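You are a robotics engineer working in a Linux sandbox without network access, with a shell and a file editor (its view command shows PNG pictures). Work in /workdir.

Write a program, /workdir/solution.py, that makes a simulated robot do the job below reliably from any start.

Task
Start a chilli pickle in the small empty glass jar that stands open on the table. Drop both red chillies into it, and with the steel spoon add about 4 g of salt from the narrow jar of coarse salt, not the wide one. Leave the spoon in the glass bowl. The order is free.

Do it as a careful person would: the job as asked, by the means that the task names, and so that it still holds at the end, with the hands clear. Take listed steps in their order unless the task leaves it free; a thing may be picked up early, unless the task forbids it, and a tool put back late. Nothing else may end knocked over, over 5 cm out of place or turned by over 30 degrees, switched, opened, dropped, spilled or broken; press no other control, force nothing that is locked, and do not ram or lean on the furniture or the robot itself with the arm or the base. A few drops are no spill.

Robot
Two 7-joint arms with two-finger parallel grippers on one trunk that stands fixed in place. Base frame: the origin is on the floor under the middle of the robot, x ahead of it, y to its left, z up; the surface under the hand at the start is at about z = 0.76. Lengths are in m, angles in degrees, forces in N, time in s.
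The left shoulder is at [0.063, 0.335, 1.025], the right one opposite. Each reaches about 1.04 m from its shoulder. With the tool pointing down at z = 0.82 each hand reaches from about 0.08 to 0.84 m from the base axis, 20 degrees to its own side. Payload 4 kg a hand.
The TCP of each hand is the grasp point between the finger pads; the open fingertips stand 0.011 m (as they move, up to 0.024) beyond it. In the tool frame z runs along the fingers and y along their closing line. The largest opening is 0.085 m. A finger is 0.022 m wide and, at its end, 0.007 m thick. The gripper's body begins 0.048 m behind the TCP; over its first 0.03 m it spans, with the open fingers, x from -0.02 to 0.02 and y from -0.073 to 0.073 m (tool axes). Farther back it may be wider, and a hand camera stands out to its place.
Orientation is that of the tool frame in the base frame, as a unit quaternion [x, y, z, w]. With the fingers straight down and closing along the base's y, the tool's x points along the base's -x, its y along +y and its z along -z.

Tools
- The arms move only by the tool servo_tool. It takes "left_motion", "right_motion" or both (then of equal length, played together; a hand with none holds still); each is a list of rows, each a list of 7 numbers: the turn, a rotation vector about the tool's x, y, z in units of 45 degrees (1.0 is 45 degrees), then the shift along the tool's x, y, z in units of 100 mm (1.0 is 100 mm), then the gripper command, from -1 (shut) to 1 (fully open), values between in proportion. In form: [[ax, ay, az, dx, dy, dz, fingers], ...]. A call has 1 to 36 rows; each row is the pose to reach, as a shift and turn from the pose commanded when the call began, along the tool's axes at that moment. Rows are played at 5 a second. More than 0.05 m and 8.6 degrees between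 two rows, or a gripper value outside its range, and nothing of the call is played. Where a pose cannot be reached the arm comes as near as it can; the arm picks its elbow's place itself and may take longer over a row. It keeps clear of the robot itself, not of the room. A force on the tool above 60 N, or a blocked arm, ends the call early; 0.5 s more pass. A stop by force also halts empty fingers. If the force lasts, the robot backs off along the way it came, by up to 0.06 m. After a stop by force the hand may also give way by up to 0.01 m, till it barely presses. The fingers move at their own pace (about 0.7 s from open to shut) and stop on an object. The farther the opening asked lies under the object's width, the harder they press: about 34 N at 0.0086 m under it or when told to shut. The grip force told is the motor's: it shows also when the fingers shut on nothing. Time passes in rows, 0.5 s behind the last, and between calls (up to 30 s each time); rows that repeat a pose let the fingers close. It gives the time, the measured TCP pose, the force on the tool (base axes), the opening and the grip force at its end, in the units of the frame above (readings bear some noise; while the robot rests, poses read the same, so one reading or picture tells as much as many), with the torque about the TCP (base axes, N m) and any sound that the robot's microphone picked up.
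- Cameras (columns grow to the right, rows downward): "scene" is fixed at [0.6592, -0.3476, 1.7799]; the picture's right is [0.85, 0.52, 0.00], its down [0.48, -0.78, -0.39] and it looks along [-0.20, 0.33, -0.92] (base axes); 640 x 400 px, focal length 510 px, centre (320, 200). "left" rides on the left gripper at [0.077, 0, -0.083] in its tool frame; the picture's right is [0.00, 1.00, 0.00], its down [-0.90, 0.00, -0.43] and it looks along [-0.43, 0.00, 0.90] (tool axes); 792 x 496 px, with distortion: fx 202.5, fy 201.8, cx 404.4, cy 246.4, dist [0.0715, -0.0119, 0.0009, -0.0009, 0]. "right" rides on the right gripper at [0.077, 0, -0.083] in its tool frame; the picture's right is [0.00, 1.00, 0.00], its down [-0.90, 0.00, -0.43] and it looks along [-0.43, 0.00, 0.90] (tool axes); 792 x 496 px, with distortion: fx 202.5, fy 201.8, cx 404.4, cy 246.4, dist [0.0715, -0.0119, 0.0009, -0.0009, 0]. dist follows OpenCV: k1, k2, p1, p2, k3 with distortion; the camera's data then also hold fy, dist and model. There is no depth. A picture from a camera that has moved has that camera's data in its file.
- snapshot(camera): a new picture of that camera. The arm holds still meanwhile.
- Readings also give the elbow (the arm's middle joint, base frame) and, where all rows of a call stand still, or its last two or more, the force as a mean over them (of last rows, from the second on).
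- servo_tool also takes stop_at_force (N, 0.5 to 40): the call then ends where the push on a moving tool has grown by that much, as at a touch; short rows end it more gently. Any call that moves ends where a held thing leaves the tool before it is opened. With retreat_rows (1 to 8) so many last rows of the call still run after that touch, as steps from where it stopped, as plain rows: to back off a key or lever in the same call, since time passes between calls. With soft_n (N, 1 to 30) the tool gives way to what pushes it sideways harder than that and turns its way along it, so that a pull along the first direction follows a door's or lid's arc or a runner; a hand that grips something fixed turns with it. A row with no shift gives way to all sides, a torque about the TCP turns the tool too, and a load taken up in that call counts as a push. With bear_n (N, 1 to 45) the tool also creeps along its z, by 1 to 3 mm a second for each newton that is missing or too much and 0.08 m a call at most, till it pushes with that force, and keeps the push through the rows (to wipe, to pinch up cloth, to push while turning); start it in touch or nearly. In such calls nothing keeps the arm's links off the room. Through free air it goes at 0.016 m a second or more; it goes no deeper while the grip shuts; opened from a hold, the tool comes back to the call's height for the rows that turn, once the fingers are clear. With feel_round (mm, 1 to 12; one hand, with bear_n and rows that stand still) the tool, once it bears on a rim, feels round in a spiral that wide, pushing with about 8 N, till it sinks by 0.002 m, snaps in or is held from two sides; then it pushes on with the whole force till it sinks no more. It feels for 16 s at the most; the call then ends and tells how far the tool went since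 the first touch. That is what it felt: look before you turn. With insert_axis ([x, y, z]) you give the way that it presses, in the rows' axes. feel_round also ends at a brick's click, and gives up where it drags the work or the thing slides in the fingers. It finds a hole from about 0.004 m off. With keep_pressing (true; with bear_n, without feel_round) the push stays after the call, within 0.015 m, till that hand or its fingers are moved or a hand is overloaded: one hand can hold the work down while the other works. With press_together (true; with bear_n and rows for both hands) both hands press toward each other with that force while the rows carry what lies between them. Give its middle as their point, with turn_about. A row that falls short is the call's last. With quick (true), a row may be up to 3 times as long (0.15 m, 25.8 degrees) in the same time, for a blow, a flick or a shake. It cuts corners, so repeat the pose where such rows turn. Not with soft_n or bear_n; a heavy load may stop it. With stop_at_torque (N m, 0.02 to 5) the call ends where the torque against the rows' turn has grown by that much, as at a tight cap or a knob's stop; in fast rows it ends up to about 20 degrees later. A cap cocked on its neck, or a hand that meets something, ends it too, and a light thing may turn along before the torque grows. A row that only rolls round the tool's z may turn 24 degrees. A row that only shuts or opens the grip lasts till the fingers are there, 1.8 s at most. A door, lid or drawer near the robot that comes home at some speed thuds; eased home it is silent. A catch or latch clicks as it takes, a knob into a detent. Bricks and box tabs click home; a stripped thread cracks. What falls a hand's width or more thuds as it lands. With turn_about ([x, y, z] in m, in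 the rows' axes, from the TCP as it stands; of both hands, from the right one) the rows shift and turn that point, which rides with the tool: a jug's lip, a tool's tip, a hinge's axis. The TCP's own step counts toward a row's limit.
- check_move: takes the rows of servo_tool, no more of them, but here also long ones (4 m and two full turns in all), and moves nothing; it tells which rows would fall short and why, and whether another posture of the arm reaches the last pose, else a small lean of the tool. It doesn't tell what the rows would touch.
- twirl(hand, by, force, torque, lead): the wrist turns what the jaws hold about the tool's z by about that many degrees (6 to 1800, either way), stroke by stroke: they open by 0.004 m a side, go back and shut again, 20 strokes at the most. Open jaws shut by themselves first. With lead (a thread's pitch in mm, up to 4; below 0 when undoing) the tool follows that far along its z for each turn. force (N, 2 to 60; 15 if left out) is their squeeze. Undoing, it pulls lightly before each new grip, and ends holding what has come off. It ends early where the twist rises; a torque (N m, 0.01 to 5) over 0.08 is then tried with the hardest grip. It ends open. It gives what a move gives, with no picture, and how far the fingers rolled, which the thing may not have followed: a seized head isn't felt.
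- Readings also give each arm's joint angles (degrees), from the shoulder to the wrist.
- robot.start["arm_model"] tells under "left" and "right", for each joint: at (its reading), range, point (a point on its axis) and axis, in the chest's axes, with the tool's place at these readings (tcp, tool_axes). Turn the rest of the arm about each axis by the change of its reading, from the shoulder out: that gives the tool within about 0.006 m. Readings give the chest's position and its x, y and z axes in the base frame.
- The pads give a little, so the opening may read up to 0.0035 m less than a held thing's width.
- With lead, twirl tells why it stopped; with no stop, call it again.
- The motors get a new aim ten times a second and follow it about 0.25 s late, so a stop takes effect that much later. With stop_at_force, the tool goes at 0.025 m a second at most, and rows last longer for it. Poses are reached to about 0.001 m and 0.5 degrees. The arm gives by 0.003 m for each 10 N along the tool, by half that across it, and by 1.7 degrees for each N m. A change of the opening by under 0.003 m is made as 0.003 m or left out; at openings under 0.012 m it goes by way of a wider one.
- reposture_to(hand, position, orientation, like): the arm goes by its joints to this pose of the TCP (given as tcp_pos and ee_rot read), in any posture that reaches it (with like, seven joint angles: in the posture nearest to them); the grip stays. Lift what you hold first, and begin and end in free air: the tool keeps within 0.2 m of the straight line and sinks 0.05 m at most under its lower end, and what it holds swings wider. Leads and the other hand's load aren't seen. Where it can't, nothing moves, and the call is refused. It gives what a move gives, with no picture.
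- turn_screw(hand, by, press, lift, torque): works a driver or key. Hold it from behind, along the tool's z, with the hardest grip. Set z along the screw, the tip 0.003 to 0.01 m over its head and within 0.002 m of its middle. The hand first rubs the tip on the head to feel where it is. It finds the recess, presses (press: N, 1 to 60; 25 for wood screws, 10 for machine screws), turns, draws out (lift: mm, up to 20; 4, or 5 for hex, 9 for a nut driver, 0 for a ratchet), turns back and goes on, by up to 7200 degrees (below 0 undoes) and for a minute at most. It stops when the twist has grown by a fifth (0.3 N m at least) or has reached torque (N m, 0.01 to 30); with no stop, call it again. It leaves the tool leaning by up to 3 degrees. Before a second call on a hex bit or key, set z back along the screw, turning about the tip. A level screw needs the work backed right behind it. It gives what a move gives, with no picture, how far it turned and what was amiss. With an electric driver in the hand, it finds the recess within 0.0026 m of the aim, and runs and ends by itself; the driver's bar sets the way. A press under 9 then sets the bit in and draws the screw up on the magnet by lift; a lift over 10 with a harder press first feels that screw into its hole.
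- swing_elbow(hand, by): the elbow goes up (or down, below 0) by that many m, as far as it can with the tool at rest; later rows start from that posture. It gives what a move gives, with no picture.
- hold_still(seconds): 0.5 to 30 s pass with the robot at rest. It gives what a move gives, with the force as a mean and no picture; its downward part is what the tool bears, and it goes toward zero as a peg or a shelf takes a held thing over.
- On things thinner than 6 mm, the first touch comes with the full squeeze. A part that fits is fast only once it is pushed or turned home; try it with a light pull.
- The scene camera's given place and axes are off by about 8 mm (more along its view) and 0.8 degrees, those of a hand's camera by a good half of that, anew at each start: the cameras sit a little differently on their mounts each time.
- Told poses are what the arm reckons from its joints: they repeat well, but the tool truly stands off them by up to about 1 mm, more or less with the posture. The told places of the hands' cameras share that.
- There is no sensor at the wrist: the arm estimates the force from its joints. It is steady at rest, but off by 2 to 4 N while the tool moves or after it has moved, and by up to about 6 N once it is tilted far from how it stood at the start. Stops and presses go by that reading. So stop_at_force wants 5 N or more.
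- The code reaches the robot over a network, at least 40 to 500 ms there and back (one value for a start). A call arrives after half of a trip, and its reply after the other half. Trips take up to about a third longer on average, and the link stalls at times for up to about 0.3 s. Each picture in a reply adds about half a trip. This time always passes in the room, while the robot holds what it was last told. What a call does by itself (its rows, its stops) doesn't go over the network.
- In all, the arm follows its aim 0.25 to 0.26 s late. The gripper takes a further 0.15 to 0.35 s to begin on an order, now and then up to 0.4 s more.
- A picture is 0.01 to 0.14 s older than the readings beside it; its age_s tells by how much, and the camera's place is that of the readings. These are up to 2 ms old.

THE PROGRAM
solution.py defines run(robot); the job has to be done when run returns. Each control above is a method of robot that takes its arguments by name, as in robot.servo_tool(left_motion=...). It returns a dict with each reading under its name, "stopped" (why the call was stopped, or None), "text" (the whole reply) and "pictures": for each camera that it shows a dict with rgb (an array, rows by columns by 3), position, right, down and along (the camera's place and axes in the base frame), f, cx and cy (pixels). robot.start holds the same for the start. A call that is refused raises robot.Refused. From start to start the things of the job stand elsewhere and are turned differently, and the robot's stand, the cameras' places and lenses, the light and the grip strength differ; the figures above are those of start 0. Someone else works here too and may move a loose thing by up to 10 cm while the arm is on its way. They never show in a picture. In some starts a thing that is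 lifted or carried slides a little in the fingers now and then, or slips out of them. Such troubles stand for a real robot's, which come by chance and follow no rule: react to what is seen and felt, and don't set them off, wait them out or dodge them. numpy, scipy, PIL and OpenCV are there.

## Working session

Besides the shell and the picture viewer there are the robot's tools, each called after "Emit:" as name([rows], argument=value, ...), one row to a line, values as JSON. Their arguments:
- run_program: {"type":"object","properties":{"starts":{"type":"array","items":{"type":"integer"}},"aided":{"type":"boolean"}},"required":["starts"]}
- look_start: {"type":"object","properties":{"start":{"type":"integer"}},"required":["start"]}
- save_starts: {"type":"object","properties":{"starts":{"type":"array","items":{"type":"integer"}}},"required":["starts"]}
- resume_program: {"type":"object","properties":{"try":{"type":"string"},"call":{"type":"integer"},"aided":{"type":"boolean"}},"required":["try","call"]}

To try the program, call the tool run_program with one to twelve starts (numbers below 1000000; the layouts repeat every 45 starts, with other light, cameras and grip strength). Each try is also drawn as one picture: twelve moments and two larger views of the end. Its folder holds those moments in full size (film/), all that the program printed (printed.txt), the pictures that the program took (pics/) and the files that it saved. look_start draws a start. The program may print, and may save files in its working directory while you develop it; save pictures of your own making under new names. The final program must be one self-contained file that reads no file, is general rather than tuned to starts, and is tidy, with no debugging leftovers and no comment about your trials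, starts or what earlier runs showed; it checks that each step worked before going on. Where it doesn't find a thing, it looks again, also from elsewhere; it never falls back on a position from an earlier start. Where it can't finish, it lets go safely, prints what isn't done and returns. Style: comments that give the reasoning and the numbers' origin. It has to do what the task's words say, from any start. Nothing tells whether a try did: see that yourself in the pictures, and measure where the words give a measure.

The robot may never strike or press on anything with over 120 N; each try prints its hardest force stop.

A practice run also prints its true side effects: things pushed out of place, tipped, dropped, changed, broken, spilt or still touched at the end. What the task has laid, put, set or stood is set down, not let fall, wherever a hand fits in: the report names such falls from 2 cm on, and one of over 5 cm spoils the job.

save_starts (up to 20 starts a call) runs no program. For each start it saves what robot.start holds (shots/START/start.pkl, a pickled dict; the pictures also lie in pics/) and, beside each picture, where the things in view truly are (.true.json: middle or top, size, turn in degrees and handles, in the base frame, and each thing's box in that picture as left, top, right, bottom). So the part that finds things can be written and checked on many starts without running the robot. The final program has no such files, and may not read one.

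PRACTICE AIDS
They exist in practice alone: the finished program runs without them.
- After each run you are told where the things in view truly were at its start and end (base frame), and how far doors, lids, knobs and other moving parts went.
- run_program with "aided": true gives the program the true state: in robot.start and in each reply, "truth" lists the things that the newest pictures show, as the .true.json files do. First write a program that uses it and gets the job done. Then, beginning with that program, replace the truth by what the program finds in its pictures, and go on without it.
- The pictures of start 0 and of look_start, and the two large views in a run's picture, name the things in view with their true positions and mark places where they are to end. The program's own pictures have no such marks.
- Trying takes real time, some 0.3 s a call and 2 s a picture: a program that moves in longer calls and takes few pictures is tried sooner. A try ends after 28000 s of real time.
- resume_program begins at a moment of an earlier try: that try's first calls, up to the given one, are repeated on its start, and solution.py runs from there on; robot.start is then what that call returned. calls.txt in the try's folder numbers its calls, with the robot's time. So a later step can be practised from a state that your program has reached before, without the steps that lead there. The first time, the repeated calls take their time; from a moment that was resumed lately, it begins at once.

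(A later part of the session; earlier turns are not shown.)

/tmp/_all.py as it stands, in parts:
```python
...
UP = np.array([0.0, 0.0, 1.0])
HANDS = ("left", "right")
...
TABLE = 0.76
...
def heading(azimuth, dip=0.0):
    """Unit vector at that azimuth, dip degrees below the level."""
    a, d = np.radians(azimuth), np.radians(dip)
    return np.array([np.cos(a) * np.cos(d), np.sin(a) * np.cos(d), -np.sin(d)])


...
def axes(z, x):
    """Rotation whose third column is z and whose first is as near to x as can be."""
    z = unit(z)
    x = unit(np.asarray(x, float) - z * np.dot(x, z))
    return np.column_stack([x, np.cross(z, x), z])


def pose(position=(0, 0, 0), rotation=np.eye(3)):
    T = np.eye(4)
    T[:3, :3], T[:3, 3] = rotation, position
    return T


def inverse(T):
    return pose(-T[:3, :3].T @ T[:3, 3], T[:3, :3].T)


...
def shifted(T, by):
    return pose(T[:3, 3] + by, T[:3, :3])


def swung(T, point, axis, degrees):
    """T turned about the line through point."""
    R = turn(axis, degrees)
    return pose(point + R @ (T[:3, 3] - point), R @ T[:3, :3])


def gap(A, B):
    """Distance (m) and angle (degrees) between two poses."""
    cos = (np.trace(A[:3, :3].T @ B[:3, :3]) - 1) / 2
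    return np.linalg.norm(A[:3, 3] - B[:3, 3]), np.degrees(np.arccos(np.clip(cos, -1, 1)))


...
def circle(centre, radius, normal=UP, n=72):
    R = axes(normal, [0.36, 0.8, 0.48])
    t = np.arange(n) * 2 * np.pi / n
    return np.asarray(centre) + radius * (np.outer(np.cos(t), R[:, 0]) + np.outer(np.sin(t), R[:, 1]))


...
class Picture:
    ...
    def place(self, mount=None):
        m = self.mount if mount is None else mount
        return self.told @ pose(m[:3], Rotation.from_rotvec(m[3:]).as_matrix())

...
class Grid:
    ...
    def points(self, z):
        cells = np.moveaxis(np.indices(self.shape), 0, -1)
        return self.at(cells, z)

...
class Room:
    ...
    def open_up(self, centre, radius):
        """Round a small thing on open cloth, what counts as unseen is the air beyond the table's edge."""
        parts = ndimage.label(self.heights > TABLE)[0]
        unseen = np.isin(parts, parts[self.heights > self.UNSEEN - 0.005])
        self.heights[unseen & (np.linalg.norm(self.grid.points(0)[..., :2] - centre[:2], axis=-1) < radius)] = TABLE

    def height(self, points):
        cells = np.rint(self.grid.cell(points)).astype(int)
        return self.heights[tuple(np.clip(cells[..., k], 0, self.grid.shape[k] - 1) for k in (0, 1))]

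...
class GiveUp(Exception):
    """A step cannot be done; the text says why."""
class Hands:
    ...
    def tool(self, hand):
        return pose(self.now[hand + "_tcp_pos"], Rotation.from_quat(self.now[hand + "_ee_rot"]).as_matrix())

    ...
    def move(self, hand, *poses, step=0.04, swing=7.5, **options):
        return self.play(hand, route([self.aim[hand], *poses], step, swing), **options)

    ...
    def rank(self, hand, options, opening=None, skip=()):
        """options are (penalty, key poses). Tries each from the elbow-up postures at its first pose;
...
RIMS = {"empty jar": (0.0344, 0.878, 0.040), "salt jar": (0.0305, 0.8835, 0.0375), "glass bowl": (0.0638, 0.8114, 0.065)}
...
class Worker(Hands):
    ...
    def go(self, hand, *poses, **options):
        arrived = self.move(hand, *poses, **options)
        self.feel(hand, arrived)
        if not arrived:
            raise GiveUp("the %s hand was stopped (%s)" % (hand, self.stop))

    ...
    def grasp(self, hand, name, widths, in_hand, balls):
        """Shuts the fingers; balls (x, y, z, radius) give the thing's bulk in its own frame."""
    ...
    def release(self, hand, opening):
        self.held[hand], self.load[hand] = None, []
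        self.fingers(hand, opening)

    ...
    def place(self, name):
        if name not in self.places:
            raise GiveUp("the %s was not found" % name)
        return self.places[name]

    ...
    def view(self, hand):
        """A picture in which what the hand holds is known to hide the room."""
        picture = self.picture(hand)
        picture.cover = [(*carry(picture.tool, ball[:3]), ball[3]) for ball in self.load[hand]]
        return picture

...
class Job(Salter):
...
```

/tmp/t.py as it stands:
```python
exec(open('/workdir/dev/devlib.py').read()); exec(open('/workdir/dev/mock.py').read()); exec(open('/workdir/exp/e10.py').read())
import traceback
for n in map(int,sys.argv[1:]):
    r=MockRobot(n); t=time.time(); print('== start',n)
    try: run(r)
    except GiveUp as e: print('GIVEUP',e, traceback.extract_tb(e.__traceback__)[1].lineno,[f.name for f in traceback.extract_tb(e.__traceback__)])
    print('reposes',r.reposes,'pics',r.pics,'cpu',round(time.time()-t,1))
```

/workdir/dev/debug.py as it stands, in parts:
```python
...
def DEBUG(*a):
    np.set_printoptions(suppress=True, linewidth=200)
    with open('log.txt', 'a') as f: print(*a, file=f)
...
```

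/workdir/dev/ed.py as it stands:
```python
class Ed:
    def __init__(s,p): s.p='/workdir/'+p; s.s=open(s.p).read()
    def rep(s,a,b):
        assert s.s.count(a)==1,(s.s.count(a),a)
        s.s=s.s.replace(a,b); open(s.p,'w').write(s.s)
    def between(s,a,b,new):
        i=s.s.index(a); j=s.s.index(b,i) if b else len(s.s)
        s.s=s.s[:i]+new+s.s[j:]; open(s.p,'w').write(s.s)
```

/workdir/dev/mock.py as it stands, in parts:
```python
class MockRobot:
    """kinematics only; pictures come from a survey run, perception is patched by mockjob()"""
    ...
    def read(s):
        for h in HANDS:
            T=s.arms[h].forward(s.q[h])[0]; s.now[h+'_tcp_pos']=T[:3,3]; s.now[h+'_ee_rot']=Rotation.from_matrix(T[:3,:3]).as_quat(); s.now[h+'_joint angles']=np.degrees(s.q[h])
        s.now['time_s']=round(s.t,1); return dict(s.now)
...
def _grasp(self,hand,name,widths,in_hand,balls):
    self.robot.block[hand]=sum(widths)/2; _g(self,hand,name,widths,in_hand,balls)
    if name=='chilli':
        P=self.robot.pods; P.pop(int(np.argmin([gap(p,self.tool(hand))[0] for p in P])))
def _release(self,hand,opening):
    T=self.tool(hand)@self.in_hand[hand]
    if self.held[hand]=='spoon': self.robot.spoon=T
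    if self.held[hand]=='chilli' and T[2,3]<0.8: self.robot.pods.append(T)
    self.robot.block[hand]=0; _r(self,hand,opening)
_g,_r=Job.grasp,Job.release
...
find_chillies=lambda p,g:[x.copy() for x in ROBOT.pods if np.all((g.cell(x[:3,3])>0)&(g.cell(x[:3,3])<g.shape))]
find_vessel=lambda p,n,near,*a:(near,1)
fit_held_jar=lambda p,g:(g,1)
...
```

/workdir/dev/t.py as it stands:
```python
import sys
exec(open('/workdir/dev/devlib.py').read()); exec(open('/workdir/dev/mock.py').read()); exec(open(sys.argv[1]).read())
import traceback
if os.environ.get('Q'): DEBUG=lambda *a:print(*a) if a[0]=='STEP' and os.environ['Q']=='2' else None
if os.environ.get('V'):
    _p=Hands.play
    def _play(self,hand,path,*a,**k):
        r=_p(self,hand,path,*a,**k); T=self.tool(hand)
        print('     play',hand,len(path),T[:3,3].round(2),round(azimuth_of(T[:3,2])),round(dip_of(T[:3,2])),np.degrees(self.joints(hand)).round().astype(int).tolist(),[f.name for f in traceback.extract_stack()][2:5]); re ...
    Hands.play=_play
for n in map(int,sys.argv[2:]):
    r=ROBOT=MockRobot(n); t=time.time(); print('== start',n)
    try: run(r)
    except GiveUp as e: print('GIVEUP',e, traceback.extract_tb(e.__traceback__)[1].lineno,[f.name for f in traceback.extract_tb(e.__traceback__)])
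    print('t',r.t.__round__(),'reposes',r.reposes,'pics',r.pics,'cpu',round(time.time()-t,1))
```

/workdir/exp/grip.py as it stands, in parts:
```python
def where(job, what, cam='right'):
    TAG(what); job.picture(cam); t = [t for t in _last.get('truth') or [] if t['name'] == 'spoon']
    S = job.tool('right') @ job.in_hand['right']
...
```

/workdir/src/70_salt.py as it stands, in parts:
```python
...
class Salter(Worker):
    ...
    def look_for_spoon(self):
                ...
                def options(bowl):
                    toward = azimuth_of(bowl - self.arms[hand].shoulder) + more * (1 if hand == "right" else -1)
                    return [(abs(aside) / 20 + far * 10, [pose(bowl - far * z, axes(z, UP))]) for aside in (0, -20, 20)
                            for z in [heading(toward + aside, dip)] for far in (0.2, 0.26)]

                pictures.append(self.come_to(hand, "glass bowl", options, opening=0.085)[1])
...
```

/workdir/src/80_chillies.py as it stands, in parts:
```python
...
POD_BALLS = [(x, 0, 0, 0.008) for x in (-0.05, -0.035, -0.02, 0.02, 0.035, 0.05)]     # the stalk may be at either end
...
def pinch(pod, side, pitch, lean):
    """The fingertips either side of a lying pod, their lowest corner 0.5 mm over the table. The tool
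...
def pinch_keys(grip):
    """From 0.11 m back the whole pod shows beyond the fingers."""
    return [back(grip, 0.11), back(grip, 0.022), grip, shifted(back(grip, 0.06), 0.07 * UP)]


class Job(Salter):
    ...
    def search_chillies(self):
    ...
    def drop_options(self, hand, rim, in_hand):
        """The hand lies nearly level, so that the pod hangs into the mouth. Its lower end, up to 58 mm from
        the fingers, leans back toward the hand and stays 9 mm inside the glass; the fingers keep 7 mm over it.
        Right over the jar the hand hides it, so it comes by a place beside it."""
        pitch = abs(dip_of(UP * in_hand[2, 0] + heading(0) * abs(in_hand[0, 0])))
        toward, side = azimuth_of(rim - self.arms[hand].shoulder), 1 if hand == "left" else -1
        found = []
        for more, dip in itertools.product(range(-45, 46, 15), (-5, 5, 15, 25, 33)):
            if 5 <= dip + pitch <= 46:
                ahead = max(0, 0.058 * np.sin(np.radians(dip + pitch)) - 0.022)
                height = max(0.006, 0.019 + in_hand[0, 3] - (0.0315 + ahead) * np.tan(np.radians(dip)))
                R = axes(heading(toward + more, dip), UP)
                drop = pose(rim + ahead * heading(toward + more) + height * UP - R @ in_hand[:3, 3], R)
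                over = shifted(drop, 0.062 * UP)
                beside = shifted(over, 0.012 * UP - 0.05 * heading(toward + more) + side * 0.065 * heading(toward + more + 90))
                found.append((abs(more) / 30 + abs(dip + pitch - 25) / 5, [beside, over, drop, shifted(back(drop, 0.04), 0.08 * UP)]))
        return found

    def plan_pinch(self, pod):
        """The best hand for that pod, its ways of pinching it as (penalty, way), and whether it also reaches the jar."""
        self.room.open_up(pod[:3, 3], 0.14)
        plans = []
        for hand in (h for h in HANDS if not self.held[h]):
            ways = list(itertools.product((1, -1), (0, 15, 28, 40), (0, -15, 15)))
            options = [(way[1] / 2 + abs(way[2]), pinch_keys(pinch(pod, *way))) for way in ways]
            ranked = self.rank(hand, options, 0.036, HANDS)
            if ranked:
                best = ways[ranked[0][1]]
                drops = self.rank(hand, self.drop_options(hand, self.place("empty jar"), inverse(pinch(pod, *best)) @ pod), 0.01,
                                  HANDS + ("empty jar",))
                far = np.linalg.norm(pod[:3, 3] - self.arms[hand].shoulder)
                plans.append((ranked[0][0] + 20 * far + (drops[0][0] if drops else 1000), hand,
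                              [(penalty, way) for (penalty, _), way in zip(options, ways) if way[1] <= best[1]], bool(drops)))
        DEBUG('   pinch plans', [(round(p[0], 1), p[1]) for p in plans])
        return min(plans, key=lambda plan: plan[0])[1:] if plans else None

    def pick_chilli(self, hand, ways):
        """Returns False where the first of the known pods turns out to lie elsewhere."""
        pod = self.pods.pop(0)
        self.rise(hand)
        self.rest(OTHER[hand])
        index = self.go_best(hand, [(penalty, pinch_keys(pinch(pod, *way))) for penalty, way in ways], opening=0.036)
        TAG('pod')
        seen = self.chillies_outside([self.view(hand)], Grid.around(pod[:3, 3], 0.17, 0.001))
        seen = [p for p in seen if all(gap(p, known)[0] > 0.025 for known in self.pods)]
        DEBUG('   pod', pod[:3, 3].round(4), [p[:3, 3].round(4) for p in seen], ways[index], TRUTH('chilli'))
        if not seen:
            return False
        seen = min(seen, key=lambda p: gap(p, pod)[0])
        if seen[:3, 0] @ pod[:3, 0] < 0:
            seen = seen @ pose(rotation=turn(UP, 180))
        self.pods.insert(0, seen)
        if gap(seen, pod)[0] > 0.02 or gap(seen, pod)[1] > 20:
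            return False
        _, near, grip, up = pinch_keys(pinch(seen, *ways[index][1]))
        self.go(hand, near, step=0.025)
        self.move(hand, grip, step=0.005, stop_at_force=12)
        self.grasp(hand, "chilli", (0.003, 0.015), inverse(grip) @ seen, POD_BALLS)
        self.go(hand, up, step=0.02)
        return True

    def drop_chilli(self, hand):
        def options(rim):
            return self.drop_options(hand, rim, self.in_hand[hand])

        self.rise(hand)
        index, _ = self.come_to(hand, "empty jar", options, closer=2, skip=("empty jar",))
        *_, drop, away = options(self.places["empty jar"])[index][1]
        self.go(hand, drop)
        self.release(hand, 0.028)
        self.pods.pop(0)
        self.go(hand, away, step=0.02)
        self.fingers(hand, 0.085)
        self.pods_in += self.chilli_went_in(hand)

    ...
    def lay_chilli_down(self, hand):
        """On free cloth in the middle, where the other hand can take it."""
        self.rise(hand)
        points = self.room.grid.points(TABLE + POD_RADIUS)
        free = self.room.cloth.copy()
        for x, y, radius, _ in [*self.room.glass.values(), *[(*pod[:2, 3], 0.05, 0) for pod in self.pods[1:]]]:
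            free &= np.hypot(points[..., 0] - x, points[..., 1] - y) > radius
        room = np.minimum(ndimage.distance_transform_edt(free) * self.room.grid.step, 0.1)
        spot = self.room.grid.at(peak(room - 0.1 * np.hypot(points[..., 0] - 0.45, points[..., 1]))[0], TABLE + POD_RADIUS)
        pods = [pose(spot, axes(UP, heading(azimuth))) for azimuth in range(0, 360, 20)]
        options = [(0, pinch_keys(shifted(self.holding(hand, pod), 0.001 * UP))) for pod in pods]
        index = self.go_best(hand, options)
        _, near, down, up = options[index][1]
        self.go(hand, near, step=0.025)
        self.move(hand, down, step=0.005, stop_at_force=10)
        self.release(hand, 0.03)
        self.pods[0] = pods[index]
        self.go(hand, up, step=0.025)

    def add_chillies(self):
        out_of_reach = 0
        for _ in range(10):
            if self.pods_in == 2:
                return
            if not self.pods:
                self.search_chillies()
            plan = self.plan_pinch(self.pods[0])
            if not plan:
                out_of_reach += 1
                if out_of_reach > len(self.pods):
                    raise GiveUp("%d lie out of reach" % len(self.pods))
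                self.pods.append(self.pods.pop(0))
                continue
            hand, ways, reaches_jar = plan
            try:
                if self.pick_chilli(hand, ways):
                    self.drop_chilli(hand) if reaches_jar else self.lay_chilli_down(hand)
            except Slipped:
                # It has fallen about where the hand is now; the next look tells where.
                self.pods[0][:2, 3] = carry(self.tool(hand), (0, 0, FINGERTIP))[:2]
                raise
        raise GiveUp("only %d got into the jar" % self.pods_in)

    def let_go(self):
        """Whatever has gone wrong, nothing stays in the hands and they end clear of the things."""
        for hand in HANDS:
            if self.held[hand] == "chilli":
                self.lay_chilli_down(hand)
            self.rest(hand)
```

```bash
cd /workdir && cat >> dev/mock.py <<'EOF'
if os.environ.get('T'):
    RNG=np.random.default_rng(int(os.environ['T']))
    def _there(s,name,hand):
        R=s.robot; R.true=getattr(R,'true',None) or dict(s.places); p=s.view(hand)
        if name in s.room.glass and RNG.random()<0.08:
            for _ in range(30):
                new=R.true[name]+RNG.uniform(0.03,0.1)*heading(RNG.uniform(0,360)); r=RIMS[name][2]+0.012
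                if s.room.height(circle(new,r,n=16)).max()<=TABLE and all(np.linalg.norm((new-o)[:2])>r+RIMS[k][2] for k,o in R.true.items() if k!=name and k in s.room.glass):
                    print('  MOVED',name,(new-R.true[name]).round(3),[f.name for f in traceback.extract_stack()][-5:-1])
                    if name=='glass bowl' and s.held['right']!='spoon': R.spoon=shifted(R.spoon,new-R.true[name])
                    R.true[name]=new; return None
        return p if np.linalg.norm((s.places[name]-R.true[name])[:2])<0.012 else None
    Job.still_there=_there
    vessel_scores=lambda p,n,g,*a:np.exp(-np.sum((g.points(0)-ROBOT.true[n])[...,:2]**2,-1)/0.003**2)
    _servo=MockRobot.servo_tool
    def _slip(s,**k):
        r=_servo(s,**k)
        for h in HANDS:
            if h+'_motion' in k and s.block[h] and len(k[h+'_motion'])>2 and s.cmd[h][2,3]<0.96 and getattr(s,'fresh',0)>0:
                s.fresh-=1
                if RNG.random()<0.25:
                    print('  SLIPS',h,JOB.held[h]); s.block[h]=0; r[h+'_gripper_width']=s.now[h+'_gripper_width']=0.0
                    if JOB.held[h]=='chilli': s.pods.append(s.lastpod)
        return r
    MockRobot.servo_tool=_slip
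    def _grasp2(self,hand,name,widths,in_hand,balls):
        global JOB; JOB=self; _grasp(self,hand,name,widths,in_hand,balls); self.robot.fresh=1; self.robot.lastpod=self.tool(hand)@in_hand
    Job.grasp=_grasp2
    def _release2(self,hand,opening):
        if self.robot.block[hand]==0: _r(self,hand,opening)
        else:
            if self.held[hand]=='salt jar' and hasattr(self.robot,'true'): self.robot.true['salt jar']=(self.tool(hand)@self.in_hand[hand])[:3,3]
            _release(self,hand,opening)
    Job.release=_release2
    def fit_held_spoon(p,t,g):
        if RNG.random()<0.2: g=swung(shifted(g,[0,0,0.006]),np.array([0,0,.01]),[0,1,0],RNG.normal()*5)
        return g,1
    fit_held_jar=lambda p,g:(g,1 if RNG.random()>0.1 else 0.1)
EOF
(T=1 Q=1 python3 dev/t.py exp/none.py 0 2 3 5 7 8 9 10 11 12 13 14 15 > /tmp/m1.txt 2>&1 & T=2 Q=1 python3 dev/t.py exp/none.py 1 4 6 17 19 20 21 22 23 24 26 27 28 29 > /tmp/m2.txt 2>&1; wait); cat /tmp/m1.txt /tmp/m2.txt | grep -v "^In the jar: about 4.0 g of salt and 2" | grep -v "Trying again.*slipped" | cut -c1-200
```

```text
== start 0
  MOVED empty jar [-0.022 -0.027  0.   ] ['insist', 'add_chillies', 'drop_chilli', 'come_to']
Trying again: the right hand has no clear way to the place.
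  SLIPS left chilli
  SLIPS left chilli
  SLIPS left chilli
  SLIPS left chilli
  SLIPS left chilli
  SLIPS left chilli
Not done: drop both red chillies in (the chilli slipped out of the left hand).
In the jar: about 4.0 g of salt and 0 red chillies.
t 756 reposes 0 pics 69 cpu 25.1
== start 2
  SLIPS right spoon
  MOVED salt jar [ 0.067 -0.038  0.   ] ['insist', 'add_salt', 'take_salt_jar', 'come_to']
  SLIPS left chilli
  MOVED empty jar [ 0.004 -0.048  0.   ] ['insist', 'add_chillies', 'drop_chilli', 'chilli_went_in']
t 300 reposes 0 pics 49 cpu 6.4
== start 3
  SLIPS left spoon
  MOVED salt jar [0.015 0.062 0.   ] ['run', 'insist', 'return_salt_jar', 'put_salt_jar_back']
t 263 reposes 0 pics 40 cpu 7.1
== start 5
  SLIPS left spoon
  MOVED glass bowl [ 0.051 -0.     0.   ] ['insist', 'return_spoon', 'lay_spoon_down', 'come_to']
  MOVED empty jar [-0.042  0.044  0.   ] ['insist', 'add_chillies', 'drop_chilli', 'come_to']
Trying again: the right hand has no clear way to the place.
Trying again: no further red chilli is to be seen.
Not done: drop both red chillies in (no further red chilli is to be seen).
Traceback (most recent call last):
  File "/workdir/dev/t.py", line 13, in <module>
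    try: run(r)
         ~~~^^^
  File "/tmp/_all.py", line 1862, in run
    job.insist(step)
    ~~~~~~~~~~^^^^^^
  File "/tmp/_all.py", line 1075, in insist
    return step()
  File "/tmp/_all.py", line 1850, in let_go
    self.lay_chilli_down(hand)
    ~~~~~~~~~~~~~~~~~~~~^^^^^^
  File "/tmp/_all.py", line 1819, in lay_chilli_down
    self.pods[0] = pods[index]
    ~~~~~~~~~^^^
IndexError: list assignment index out of range
== start 1
  SLIPS right spoon
  SLIPS right spoon
  MOVED glass bowl [-0.027 -0.041  0.   ] ['add_salt', 'take_spoon', 'look_for_spoon', 'come_to']
Trying again: the left hand has no clear way to the place.
Trying again: the left hand has no clear way to the place.
Not done: add the salt (the left hand has no clear way to the place).
Trying again: the left hand has no clear way to the place.
Trying again: the left hand has no clear way to the place.
Not done: leave the spoon in the glass bowl (the left hand has no clear way to the place).
In the jar: about 0.0 g of salt and 2 red chillies.
t 150 reposes 0 pics 20 cpu 5.7
== start 4
  SLIPS left spoon
  SLIPS left salt jar
Traceback (most recent call last):
  File "/workdir/dev/t.py", line 13, in <module>
    try: run(r)
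         ~~~^^^
  File "/tmp/_all.py", line 1862, in run
    job.insist(step)
    ~~~~~~~~~~^^^^^^
  File "/tmp/_all.py", line 1075, in insist
    return step()
  File "/tmp/_all.py", line 1627, in add_salt
    self.take_salt_jar()
    ~~~~~~~~~~~~~~~~~~^^
  File "/tmp/_all.py", line 1397, in take_salt_jar
    del self.room.glass["salt jar"]
        ~~~~~~~~~~~~~~~^^^^^^^^^^^^
KeyError: 'salt jar'
```

```bash
cd /workdir && python3 - <<'EOF'
exec(open('/workdir/dev/ed.py').read())
e=Ed('src/70_salt.py')
e.rep('''        del self.room.glass["salt jar"]''','''        self.room.glass.pop("salt jar", None)''')
e.rep('''                    return [(abs(aside) / 20 + far * 10, [pose(bowl - far * z, axes(z, UP))]) for aside in (0, -20, 20)
                            for z in [heading(toward + aside, dip)] for far in (0.2, 0.26)]
''','''                    return [(abs(aside) / 20 + far * 10 + steeper / 5, [pose(bowl - far * z, axes(z, UP))])
                            for aside in (0, -20, 20) for steeper in (0, 20) for far in (0.2, 0.26)
                            for z in [heading(toward + aside, dip + steeper)]]
''')
e=Ed('src/80_chillies.py')
e.rep("range(-45, 46, 15), (-5, 5, 15, 25, 33)","range(-75, 76, 15), (-5, 5, 15, 25, 33)")
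e.between('    def plan_pinch','    def pick_chilli','''    def drop_cost(self, hand, in_hand):
        drops = self.rank(hand, self.drop_options(hand, self.place("empty jar"), in_hand), 0.01, HANDS + ("empty jar",))
        return drops[0][0] if drops else 1000

    def plan_pinch(self, pod):
        """The best hand for that pod and its ways of pinching it as (penalty, way), or None."""
        self.room.open_up(pod[:3, 3], 0.14)
        plans = []
        for hand in (h for h in HANDS if not self.held[h]):
            ways = list(itertools.product((1, -1), (0, 15, 28, 40), (0, -15, 15)))
            options = [(way[1] / 2 + abs(way[2]), pinch_keys(pinch(pod, *way))) for way in ways]
            ranked = self.rank(hand, options, 0.036, HANDS)
            if ranked:
                best, far = ways[ranked[0][1]], np.linalg.norm(pod[:3, 3] - self.arms[hand].shoulder)
                plans.append((ranked[0][0] + 20 * far + self.drop_cost(hand, inverse(pinch(pod, *best)) @ pod), hand,
                              [(penalty, way) for (penalty, _), way in zip(options, ways) if way[1] <= best[1]]))
        DEBUG('   pinch plans', [(round(p[0], 1), p[1]) for p in plans])
        return min(plans, key=lambda plan: plan[0])[1:] if plans else None

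''')
e.rep('''        """Returns False where the first of the known pods turns out to lie elsewhere."""
        pod = self.pods.pop(0)
''','''        """Takes the first of the known pods. Where that turns out to lie elsewhere, it only notes where."""
        pod = self.pods.pop(0)
''')
e.rep('''        if not seen:
            return False
''','''        if not seen:
            return
''')
e.between('        self.pods.insert(0, seen)\n','    def drop_chilli','''        if gap(seen, pod)[0] > 0.02 or gap(seen, pod)[1] > 20:
            return self.pods.insert(0, seen)
        _, near, grip, up = pinch_keys(pinch(seen, *ways[index][1]))
        self.go(hand, near, step=0.025)
        self.move(hand, grip, step=0.005, stop_at_force=12)
        try:
            self.grasp(hand, "chilli", (0.003, 0.015), inverse(grip) @ seen, POD_BALLS)
            self.go(hand, up, step=0.02)
        except Slipped:
            self.pods.insert(0, seen)       # it lies about where it was; the next look tells where
            raise

''')
e.rep('''        self.release(hand, 0.028)
        self.pods.pop(0)
''','''        self.release(hand, 0.028)
''')
e.rep("for pod in self.pods[1:]]]:","for pod in self.pods]]:")
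e.rep("self.pods[0] = pods[index]","self.pods.insert(0, pods[index])")
e.between('    def add_chillies','    def let_go','''    def add_chillies(self):
        out_of_reach = 0
        for _ in range(20):
            hand = next((h for h in HANDS if self.held[h] == "chilli"), None)
            if self.pods_in == 2:
                return
            if hand and self.drop_cost(hand, self.in_hand[hand]) < 1000:
                self.drop_chilli(hand)
            elif hand:
                self.lay_chilli_down(hand)
            elif not self.pods:
                self.search_chillies()
            elif plan := self.plan_pinch(self.pods[0]):
                self.pick_chilli(*plan)
            elif (out_of_reach := out_of_reach + 1) < len(self.pods) + 1:
                self.pods.append(self.pods.pop(0))
            else:
                raise GiveUp("%d out of reach" % len(self.pods))
        raise GiveUp("only %d got into the jar" % self.pods_in)

''')
EOF
cat > dev/mt.sh <<'EOF'
#!/bin/bash
# trouble mock over all standard layouts
cd /workdir
(T=$1 Q=1 python3 dev/t.py exp/none.py 0 2 3 5 7 8 9 10 11 12 13 14 15 > /tmp/m1.txt 2>&1 & T=$2 Q=1 python3 dev/t.py exp/none.py 1 4 6 17 19 20 21 22 23 24 26 27 28 29 > /tmp/m2.txt 2>&1; wait); cat /tmp/m1.txt /tmp/m2.txt | grep -v "^In the jar: about 4.0 g of salt and 2" | grep -v -E "Trying again.*slipped|SLIPS" | cut -c1-200
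EOF
chmod +x dev/mt.sh; dev/mt.sh 1 2
```

```text
== start 0
  MOVED empty jar [-0.022 -0.027  0.   ] ['insist', 'add_chillies', 'drop_chilli', 'come_to']
Trying again: the right hand has no clear way to the place.
Not done: drop both red chillies in (the chilli slipped out of the left hand).
In the jar: about 4.0 g of salt and 0 red chillies.
t 749 reposes 0 pics 68 cpu 38.3
== start 2
  MOVED salt jar [ 0.067 -0.038  0.   ] ['insist', 'add_salt', 'take_salt_jar', 'come_to']
  MOVED empty jar [ 0.004 -0.048  0.   ] ['insist', 'add_chillies', 'drop_chilli', 'chilli_went_in']
t 299 reposes 0 pics 49 cpu 11.9
== start 3
  MOVED salt jar [0.015 0.062 0.   ] ['run', 'insist', 'return_salt_jar', 'put_salt_jar_back']
t 263 reposes 0 pics 40 cpu 10.8
== start 5
  MOVED glass bowl [ 0.051 -0.     0.   ] ['insist', 'return_spoon', 'lay_spoon_down', 'come_to']
  MOVED empty jar [-0.042  0.044  0.   ] ['insist', 'add_chillies', 'drop_chilli', 'come_to']
Trying again: the right hand has no clear way to the place.
Trying again: only 1 got into the jar.
Not done: drop both red chillies in (the chilli slipped out of the left hand).
In the jar: about 4.0 g of salt and 1 red chillies.
t 548 reposes 0 pics 59 cpu 32.2
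== start 7
  MOVED salt jar [-0.02  -0.038  0.   ] ['insist', 'add_salt', 'take_salt_jar', 'come_to']
  MOVED salt jar [-0.024  0.029  0.   ] ['run', 'insist', 'return_salt_jar', 'put_salt_jar_back']
  MOVED empty jar [-0.031  0.027  0.   ] ['insist', 'add_chillies', 'drop_chilli', 'come_to']
Trying again: the right hand has no clear way to the place.
Not done: drop both red chillies in (the chilli slipped out of the right hand).
In the jar: about 4.0 g of salt and 1 red chillies.
t 451 reposes 0 pics 54 cpu 22.6
== start 8
  MOVED empty jar [ 0.02  -0.084  0.   ] ['insist', 'add_salt', 'empty_spoon', 'come_to']
Trying again: the right hand has no clear way to the place.
Trying again: the right hand has no clear way to the place.
Not done: add the salt (the right hand has no clear way to the place).
  MOVED glass bowl [-0.059 -0.077  0.   ] ['insist', 'return_spoon', 'lay_spoon_down', 'come_to']
Not done: drop both red chillies in (the chilli slipped out of the left hand).
In the jar: about 0.0 g of salt and 0 red chillies.
t 713 reposes 0 pics 59 cpu 41.3
== start 9
  MOVED glass bowl [-0.005  0.035  0.   ] ['add_salt', 'take_spoon', 'look_for_spoon', 'come_to']
Trying again: the left hand has no clear way to the place.
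Trying again: the left hand has no clear way to the place.
Not done: add the salt (the left hand has no clear way to the place).
Trying again: the left hand has no clear way to the place.
Trying again: the left hand has no clear way to the place.
Not done: leave the spoon in the glass bowl (the left hand has no clear way to the place).
In the jar: about 0.0 g of salt and 2 red chillies.
t 97 reposes 0 pics 17 cpu 5.0
== start 10
t 398 reposes 2 pics 57 cpu 11.4
== start 11
t 290 reposes 0 pics 45 cpu 9.0
== start 12
  MOVED salt jar [-0.008 -0.041  0.   ] ['insist', 'add_salt', 'take_salt_jar', 'come_to']
  MOVED empty jar [ 0.01  -0.049  0.   ] ['insist', 'add_chillies', 'drop_chilli', 'come_to']
Trying again: the left hand has no clear way to the place.
Not done: drop both red chillies in (the chilli slipped out of the right hand).
In the jar: about 4.0 g of salt and 0 red chillies.
t 569 reposes 1 pics 58 cpu 24.1
== start 13
  MOVED empty jar [ 0.081 -0.035  0.   ] ['insist', 'add_chillies', 'drop_chilli', 'come_to']
Trying again: the left hand has no clear way to the place.
Not done: drop both red chillies in (the chilli slipped out of the right hand).
In the jar: about 4.0 g of salt and 0 red chillies.
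t 608 reposes 0 pics 58 cpu 27.0
== start 14
  MOVED glass bowl [0.029 0.019 0.   ] ['add_salt', 'take_spoon', 'turn_spoon', 'spoon_still_there']
Trying again: the left hand has no clear way to the place.
Trying again: the left hand has no clear way to the place.
Not done: add the salt (the left hand has no clear way to the place).
Trying again: the left hand has no clear way to the place.
Trying again: the left hand has no clear way to the place.
Not done: leave the spoon in the glass bowl (the left hand has no clear way to the place).
In the jar: about 0.0 g of salt and 2 red chillies.
t 85 reposes 0 pics 16 cpu 4.4
== start 15
  MOVED empty jar [ 0.08  -0.026  0.   ] ['insist', 'add_chillies', 'drop_chilli', 'chilli_went_in']
Not done: drop both red chillies in (the chilli slipped out of the right hand).
In the jar: about 4.0 g of salt and 1 red chillies.
t 632 reposes 0 pics 61 cpu 19.5
== start 1
  MOVED glass bowl [-0.027 -0.041  0.   ] ['add_salt', 'take_spoon', 'look_for_spoon', 'come_to']
Trying again: the left hand has no clear way to the place.
Trying again: the left hand has no clear way to the place.
Not done: add the salt (the left hand has no clear way to the place).
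Trying again: the left hand has no clear way to the place.
Trying again: the left hand has no clear way to the place.
Not done: leave the spoon in the glass bowl (the left hand has no clear way to the place).
In the jar: about 0.0 g of salt and 2 red chillies.
t 150 reposes 0 pics 20 cpu 5.8
== start 4
t 307 reposes 0 pics 46 cpu 11.9
== start 6
  MOVED empty jar [ 0.046 -0.022  0.   ] ['insist', 'add_salt', 'empty_spoon', 'come_to']
Trying again: the right hand has no clear way to the place.
Trying again: the right hand has no clear way to the place.
Not done: add the salt (the right hand has no clear way to the place).
  MOVED glass bowl [0.05  0.016 0.   ] ['insist', 'return_spoon', 'lay_spoon_down', 'spoon_still_there']
Trying again: the left hand has no clear way to the place.
Trying again: the left hand has no clear way to the place.
Not done: leave the spoon in the glass bowl (the left hand has no clear way to the place).
Not done: drop both red chillies in (the chilli slipped out of the left hand).
In the jar: about 0.0 g of salt and 0 red chillies.
t 691 reposes 1 pics 59 cpu 40.9
== start 17
t 260 reposes 1 pics 38 cpu 8.1
== start 19
  MOVED salt jar [ 0.086 -0.02   0.   ] ['run', 'insist', 'return_salt_jar', 'put_salt_jar_back']
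  MOVED empty jar [0.079 0.022 0.   ] ['insist', 'add_chillies', 'drop_chilli', 'chilli_went_in']
Not done: drop both red chillies in (the chilli slipped out of the left hand).
In the jar: about 4.0 g of salt and 1 red chillies.
t 855 reposes 0 pics 73 cpu 52.2
== start 20
  MOVED glass bowl [-0.032 -0.05   0.   ] ['add_salt', 'take_spoon', 'look_for_spoon', 'come_to']
Trying again: the left hand has no clear way to the place.
Trying again: the left hand has no clear way to the place.
Not done: add the salt (the left hand has no clear way to the place).
Trying again: the left hand has no clear way to the place.
Trying again: the left hand has no clear way to the place.
Not done: leave the spoon in the glass bowl (the left hand has no clear way to the place).
In the jar: about 0.0 g of salt and 2 red chillies.
t 123 reposes 0 pics 18 cpu 5.8
== start 21
  MOVED salt jar [-0.022  0.045  0.   ] ['insist', 'add_salt', 'take_salt_jar', 'come_to']
  MOVED salt jar [ 0.01  -0.052  0.   ] ['insist', 'add_salt', 'take_salt_jar', 'come_to']
t 405 reposes 0 pics 75 cpu 14.4
== start 22
  MOVED glass bowl [ 0.037 -0.051  0.   ] ['add_salt', 'take_spoon', 'look_for_spoon', 'come_to']
Trying again: the left hand has no clear way to the place.
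Trying again: the left hand has no clear way to the place.
Not done: add the salt (the left hand has no clear way to the place).
Trying again: the left hand has no clear way to the place.
Trying again: the left hand has no clear way to the place.
Not done: leave the spoon in the glass bowl (the left hand has no clear way to the place).
In the jar: about 0.0 g of salt and 2 red chillies.
t 153 reposes 1 pics 19 cpu 5.1
== start 23
  MOVED salt jar [-0.03  -0.061  0.   ] ['insist', 'add_salt', 'take_salt_jar', 'come_to']
t 297 reposes 1 pics 46 cpu 10.0
== start 24
  MOVED salt jar [0.008 0.093 0.   ] ['insist', 'add_salt', 'take_salt_jar', 'come_to']
t 299 reposes 0 pics 46 cpu 10.7
== start 26
  MOVED empty jar [ 0.024 -0.02   0.   ] ['insist', 'add_chillies', 'drop_chilli', 'come_to']
Trying again: the left hand has no clear way to the place.
Trying again: only 0 got into the jar.
Not done: drop both red chillies in (the chilli slipped out of the left hand).
In the jar: about 4.0 g of salt and 0 red chillies.
t 673 reposes 1 pics 66 cpu 33.3
== start 27
  MOVED glass bowl [0.056 0.038 0.   ] ['add_salt', 'take_spoon', 'turn_spoon', 'spoon_still_there']
Trying again: the left hand has no clear way to the place.
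Trying again: the left hand has no clear way to the place.
Not done: add the salt (the left hand has no clear way to the place).
Trying again: the left hand has no clear way to the place.
Trying again: the left hand has no clear way to the place.
Not done: leave the spoon in the glass bowl (the left hand has no clear way to the place).
In the jar: about 0.0 g of salt and 2 red chillies.
t 98 reposes 0 pics 18 cpu 5.7
== start 28
  MOVED empty jar [-0.032 -0.083  0.   ] ['insist', 'add_salt', 'empty_spoon', 'come_to']
Trying again: the right hand has no clear way to the place.
Trying again: the right hand has no clear way to the place.
Not done: add the salt (the right hand has no clear way to the place).
Not done: drop both red chillies in (the chilli slipped out of the right hand).
In the jar: about 0.0 g of salt and 0 red chillies.
t 634 reposes 0 pics 53 cpu 28.3
== start 29
t 307 reposes 1 pics 43 cpu 9.3
```

```bash
cd /workdir && sed -i 's/^find_vessel=lambda p,n,near,\*a:(near,1)/find_vessel=lambda p,n,near,*a:(np.array([*near[:2],RIMS[n][1]]),1)/' dev/mock.py && dev/mt.sh 1 2
```

```text
== start 0
  MOVED empty jar [-0.022 -0.027  0.   ] ['insist', 'add_chillies', 'drop_chilli', 'come_to']
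t 282 reposes 0 pics 49 cpu 8.4
== start 2
  MOVED glass bowl [ 0.067 -0.038  0.   ] ['insist', 'return_spoon', 'lay_spoon_down', 'come_to']
  MOVED empty jar [0.058 0.002 0.   ] ['insist', 'add_chillies', 'drop_chilli', 'come_to']
t 265 reposes 0 pics 46 cpu 8.2
== start 3
  MOVED empty jar [ 0.004 -0.048  0.   ] ['insist', 'add_salt', 'empty_spoon', 'come_to']
t 257 reposes 0 pics 42 cpu 9.2
== start 5
  MOVED empty jar [ 0.051 -0.     0.   ] ['insist', 'add_chillies', 'drop_chilli', 'chilli_went_in']
t 350 reposes 0 pics 55 cpu 10.5
== start 7
  MOVED empty jar [-0.024  0.029  0.   ] ['insist', 'add_chillies', 'drop_chilli', 'come_to']
t 362 reposes 3 pics 54 cpu 11.9
== start 8
  MOVED salt jar [-0.024 -0.055  0.   ] ['insist', 'add_salt', 'take_salt_jar', 'come_to']
  MOVED salt jar [-0.045 -0.083  0.   ] ['insist', 'add_salt', 'take_salt_jar', 'come_to']
Trying again: the left hand has no clear way to the place.
Not done: add the salt (the left hand has no clear way to the place).
  MOVED glass bowl [ 0.034 -0.008  0.   ] ['insist', 'return_spoon', 'lay_spoon_down', 'spoon_still_there']
  MOVED empty jar [-0.007  0.041  0.   ] ['insist', 'add_chillies', 'drop_chilli', 'chilli_went_in']
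In the jar: about 3.3 g of salt and 2 red chillies.
t 385 reposes 1 pics 62 cpu 14.4
== start 9
  MOVED glass bowl [-0.009  0.086  0.   ] ['insist', 'add_salt', 'lay_spoon_down', 'come_to']
t 394 reposes 0 pics 59 cpu 11.6
== start 10
t 272 reposes 1 pics 40 cpu 7.6
== start 11
  MOVED glass bowl [0.009 0.035 0.   ] ['insist', 'add_salt', 'take_spoon', 'spoon_still_there']
t 264 reposes 0 pics 43 cpu 8.1
== start 12
  MOVED salt jar [-0.008 -0.041  0.   ] ['insist', 'add_salt', 'take_salt_jar', 'come_to']
  MOVED empty jar [ 0.01  -0.049  0.   ] ['insist', 'add_chillies', 'drop_chilli', 'come_to']
  MOVED empty jar [-0.016  0.039  0.   ] ['insist', 'add_chillies', 'drop_chilli', 'come_to']
t 293 reposes 0 pics 51 cpu 10.1
== start 13
t 249 reposes 0 pics 38 cpu 8.6
== start 14
  MOVED salt jar [0.032 0.015 0.   ] ['run', 'insist', 'return_salt_jar', 'put_salt_jar_back']
t 253 reposes 0 pics 38 cpu 7.7
== start 15
  MOVED salt jar [ 0.08  -0.026  0.   ] ['run', 'insist', 'return_salt_jar', 'put_salt_jar_back']
t 276 reposes 0 pics 41 cpu 9.9
== start 1
  MOVED glass bowl [-0.027 -0.041  0.   ] ['add_salt', 'take_spoon', 'look_for_spoon', 'come_to']
t 290 reposes 0 pics 46 cpu 9.3
== start 4
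  MOVED glass bowl [ 0.056 -0.009  0.   ] ['add_salt', 'take_spoon', 'turn_spoon', 'spoon_still_there']
  MOVED glass bowl [0.072 0.052 0.   ] ['add_salt', 'take_spoon', 'look_for_spoon', 'come_to']
  MOVED empty jar [ 0.046 -0.022  0.   ] ['insist', 'add_salt', 'empty_spoon', 'come_to']
  MOVED empty jar [0.051 0.003 0.   ] ['insist', 'add_salt', 'empty_spoon', 'come_to']
  MOVED salt jar [-0.038  0.043  0.   ] ['insist', 'add_salt', 'take_salt_jar', 'come_to']
  MOVED salt jar [0.01  0.039 0.   ] ['insist', 'add_salt', 'take_salt_jar', 'come_to']
  MOVED empty jar [-0.041  0.012  0.   ] ['insist', 'add_salt', 'empty_spoon', 'come_to']
  MOVED salt jar [-0.001  0.036  0.   ] ['run', 'insist', 'return_salt_jar', 'put_salt_jar_back']
t 442 reposes 2 pics 84 cpu 15.9
== start 6
  MOVED glass bowl [0.028 0.075 0.   ] ['add_salt', 'take_spoon', 'turn_spoon', 'spoon_still_there']
  MOVED glass bowl [-0.045 -0.082  0.   ] ['add_salt', 'take_spoon', 'look_for_spoon', 'come_to']
  MOVED empty jar [-0.012 -0.084  0.   ] ['insist', 'add_chillies', 'drop_chilli', 'come_to']
t 348 reposes 1 pics 59 cpu 12.7
== start 17
  MOVED glass bowl [-0.016  0.077  0.   ] ['add_salt', 'take_spoon', 'turn_spoon', 'spoon_still_there']
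  MOVED salt jar [-0.074  0.003  0.   ] ['insist', 'add_salt', 'take_salt_jar', 'come_to']
t 420 reposes 1 pics 69 cpu 14.8
== start 19
  MOVED glass bowl [-0.014  0.028  0.   ] ['insist', 'add_salt', 'take_spoon', 'spoon_still_there']
  MOVED salt jar [-0.056  0.021  0.   ] ['insist', 'add_salt', 'take_salt_jar', 'come_to']
  MOVED empty jar [ 0.037 -0.051  0.   ] ['insist', 'add_chillies', 'drop_chilli', 'come_to']
t 344 reposes 2 pics 62 cpu 11.3
== start 20
  MOVED salt jar [-0.03  -0.061  0.   ] ['insist', 'add_salt', 'take_salt_jar', 'come_to']
t 319 reposes 0 pics 50 cpu 11.0
== start 21
  MOVED salt jar [-0.036 -0.021  0.   ] ['insist', 'add_salt', 'take_salt_jar', 'come_to']
  MOVED glass bowl [-0.018 -0.028  0.   ] ['insist', 'return_spoon', 'lay_spoon_down', 'spoon_still_there']
t 262 reposes 0 pics 46 cpu 8.5
== start 22
  MOVED empty jar [-0.03   0.019  0.   ] ['insist', 'add_salt', 'empty_spoon', 'come_to']
t 439 reposes 2 pics 62 cpu 12.4
== start 23
  MOVED glass bowl [0.054 0.064 0.   ] ['add_salt', 'take_spoon', 'turn_spoon', 'spoon_still_there']
  MOVED glass bowl [ 0.009 -0.079  0.   ] ['add_salt', 'take_spoon', 'turn_spoon', 'spoon_still_there']
  MOVED glass bowl [-0.042  0.046  0.   ] ['insist', 'return_spoon', 'lay_spoon_down', 'come_to']
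t 284 reposes 0 pics 52 cpu 11.6
== start 24
  MOVED empty jar [-0.002  0.045  0.   ] ['insist', 'add_salt', 'empty_spoon', 'come_to']
t 261 reposes 0 pics 43 cpu 9.5
== start 26
  MOVED empty jar [-0.032  0.091  0.   ] ['insist', 'add_chillies', 'drop_chilli', 'come_to']
t 306 reposes 2 pics 47 cpu 10.2
== start 27
t 243 reposes 0 pics 38 cpu 5.6
== start 28
  MOVED salt jar [0.038 0.089 0.   ] ['insist', 'add_salt', 'take_salt_jar', 'come_to']
t 300 reposes 0 pics 46 cpu 7.4
== start 29
t 282 reposes 0 pics 42 cpu 6.2
```

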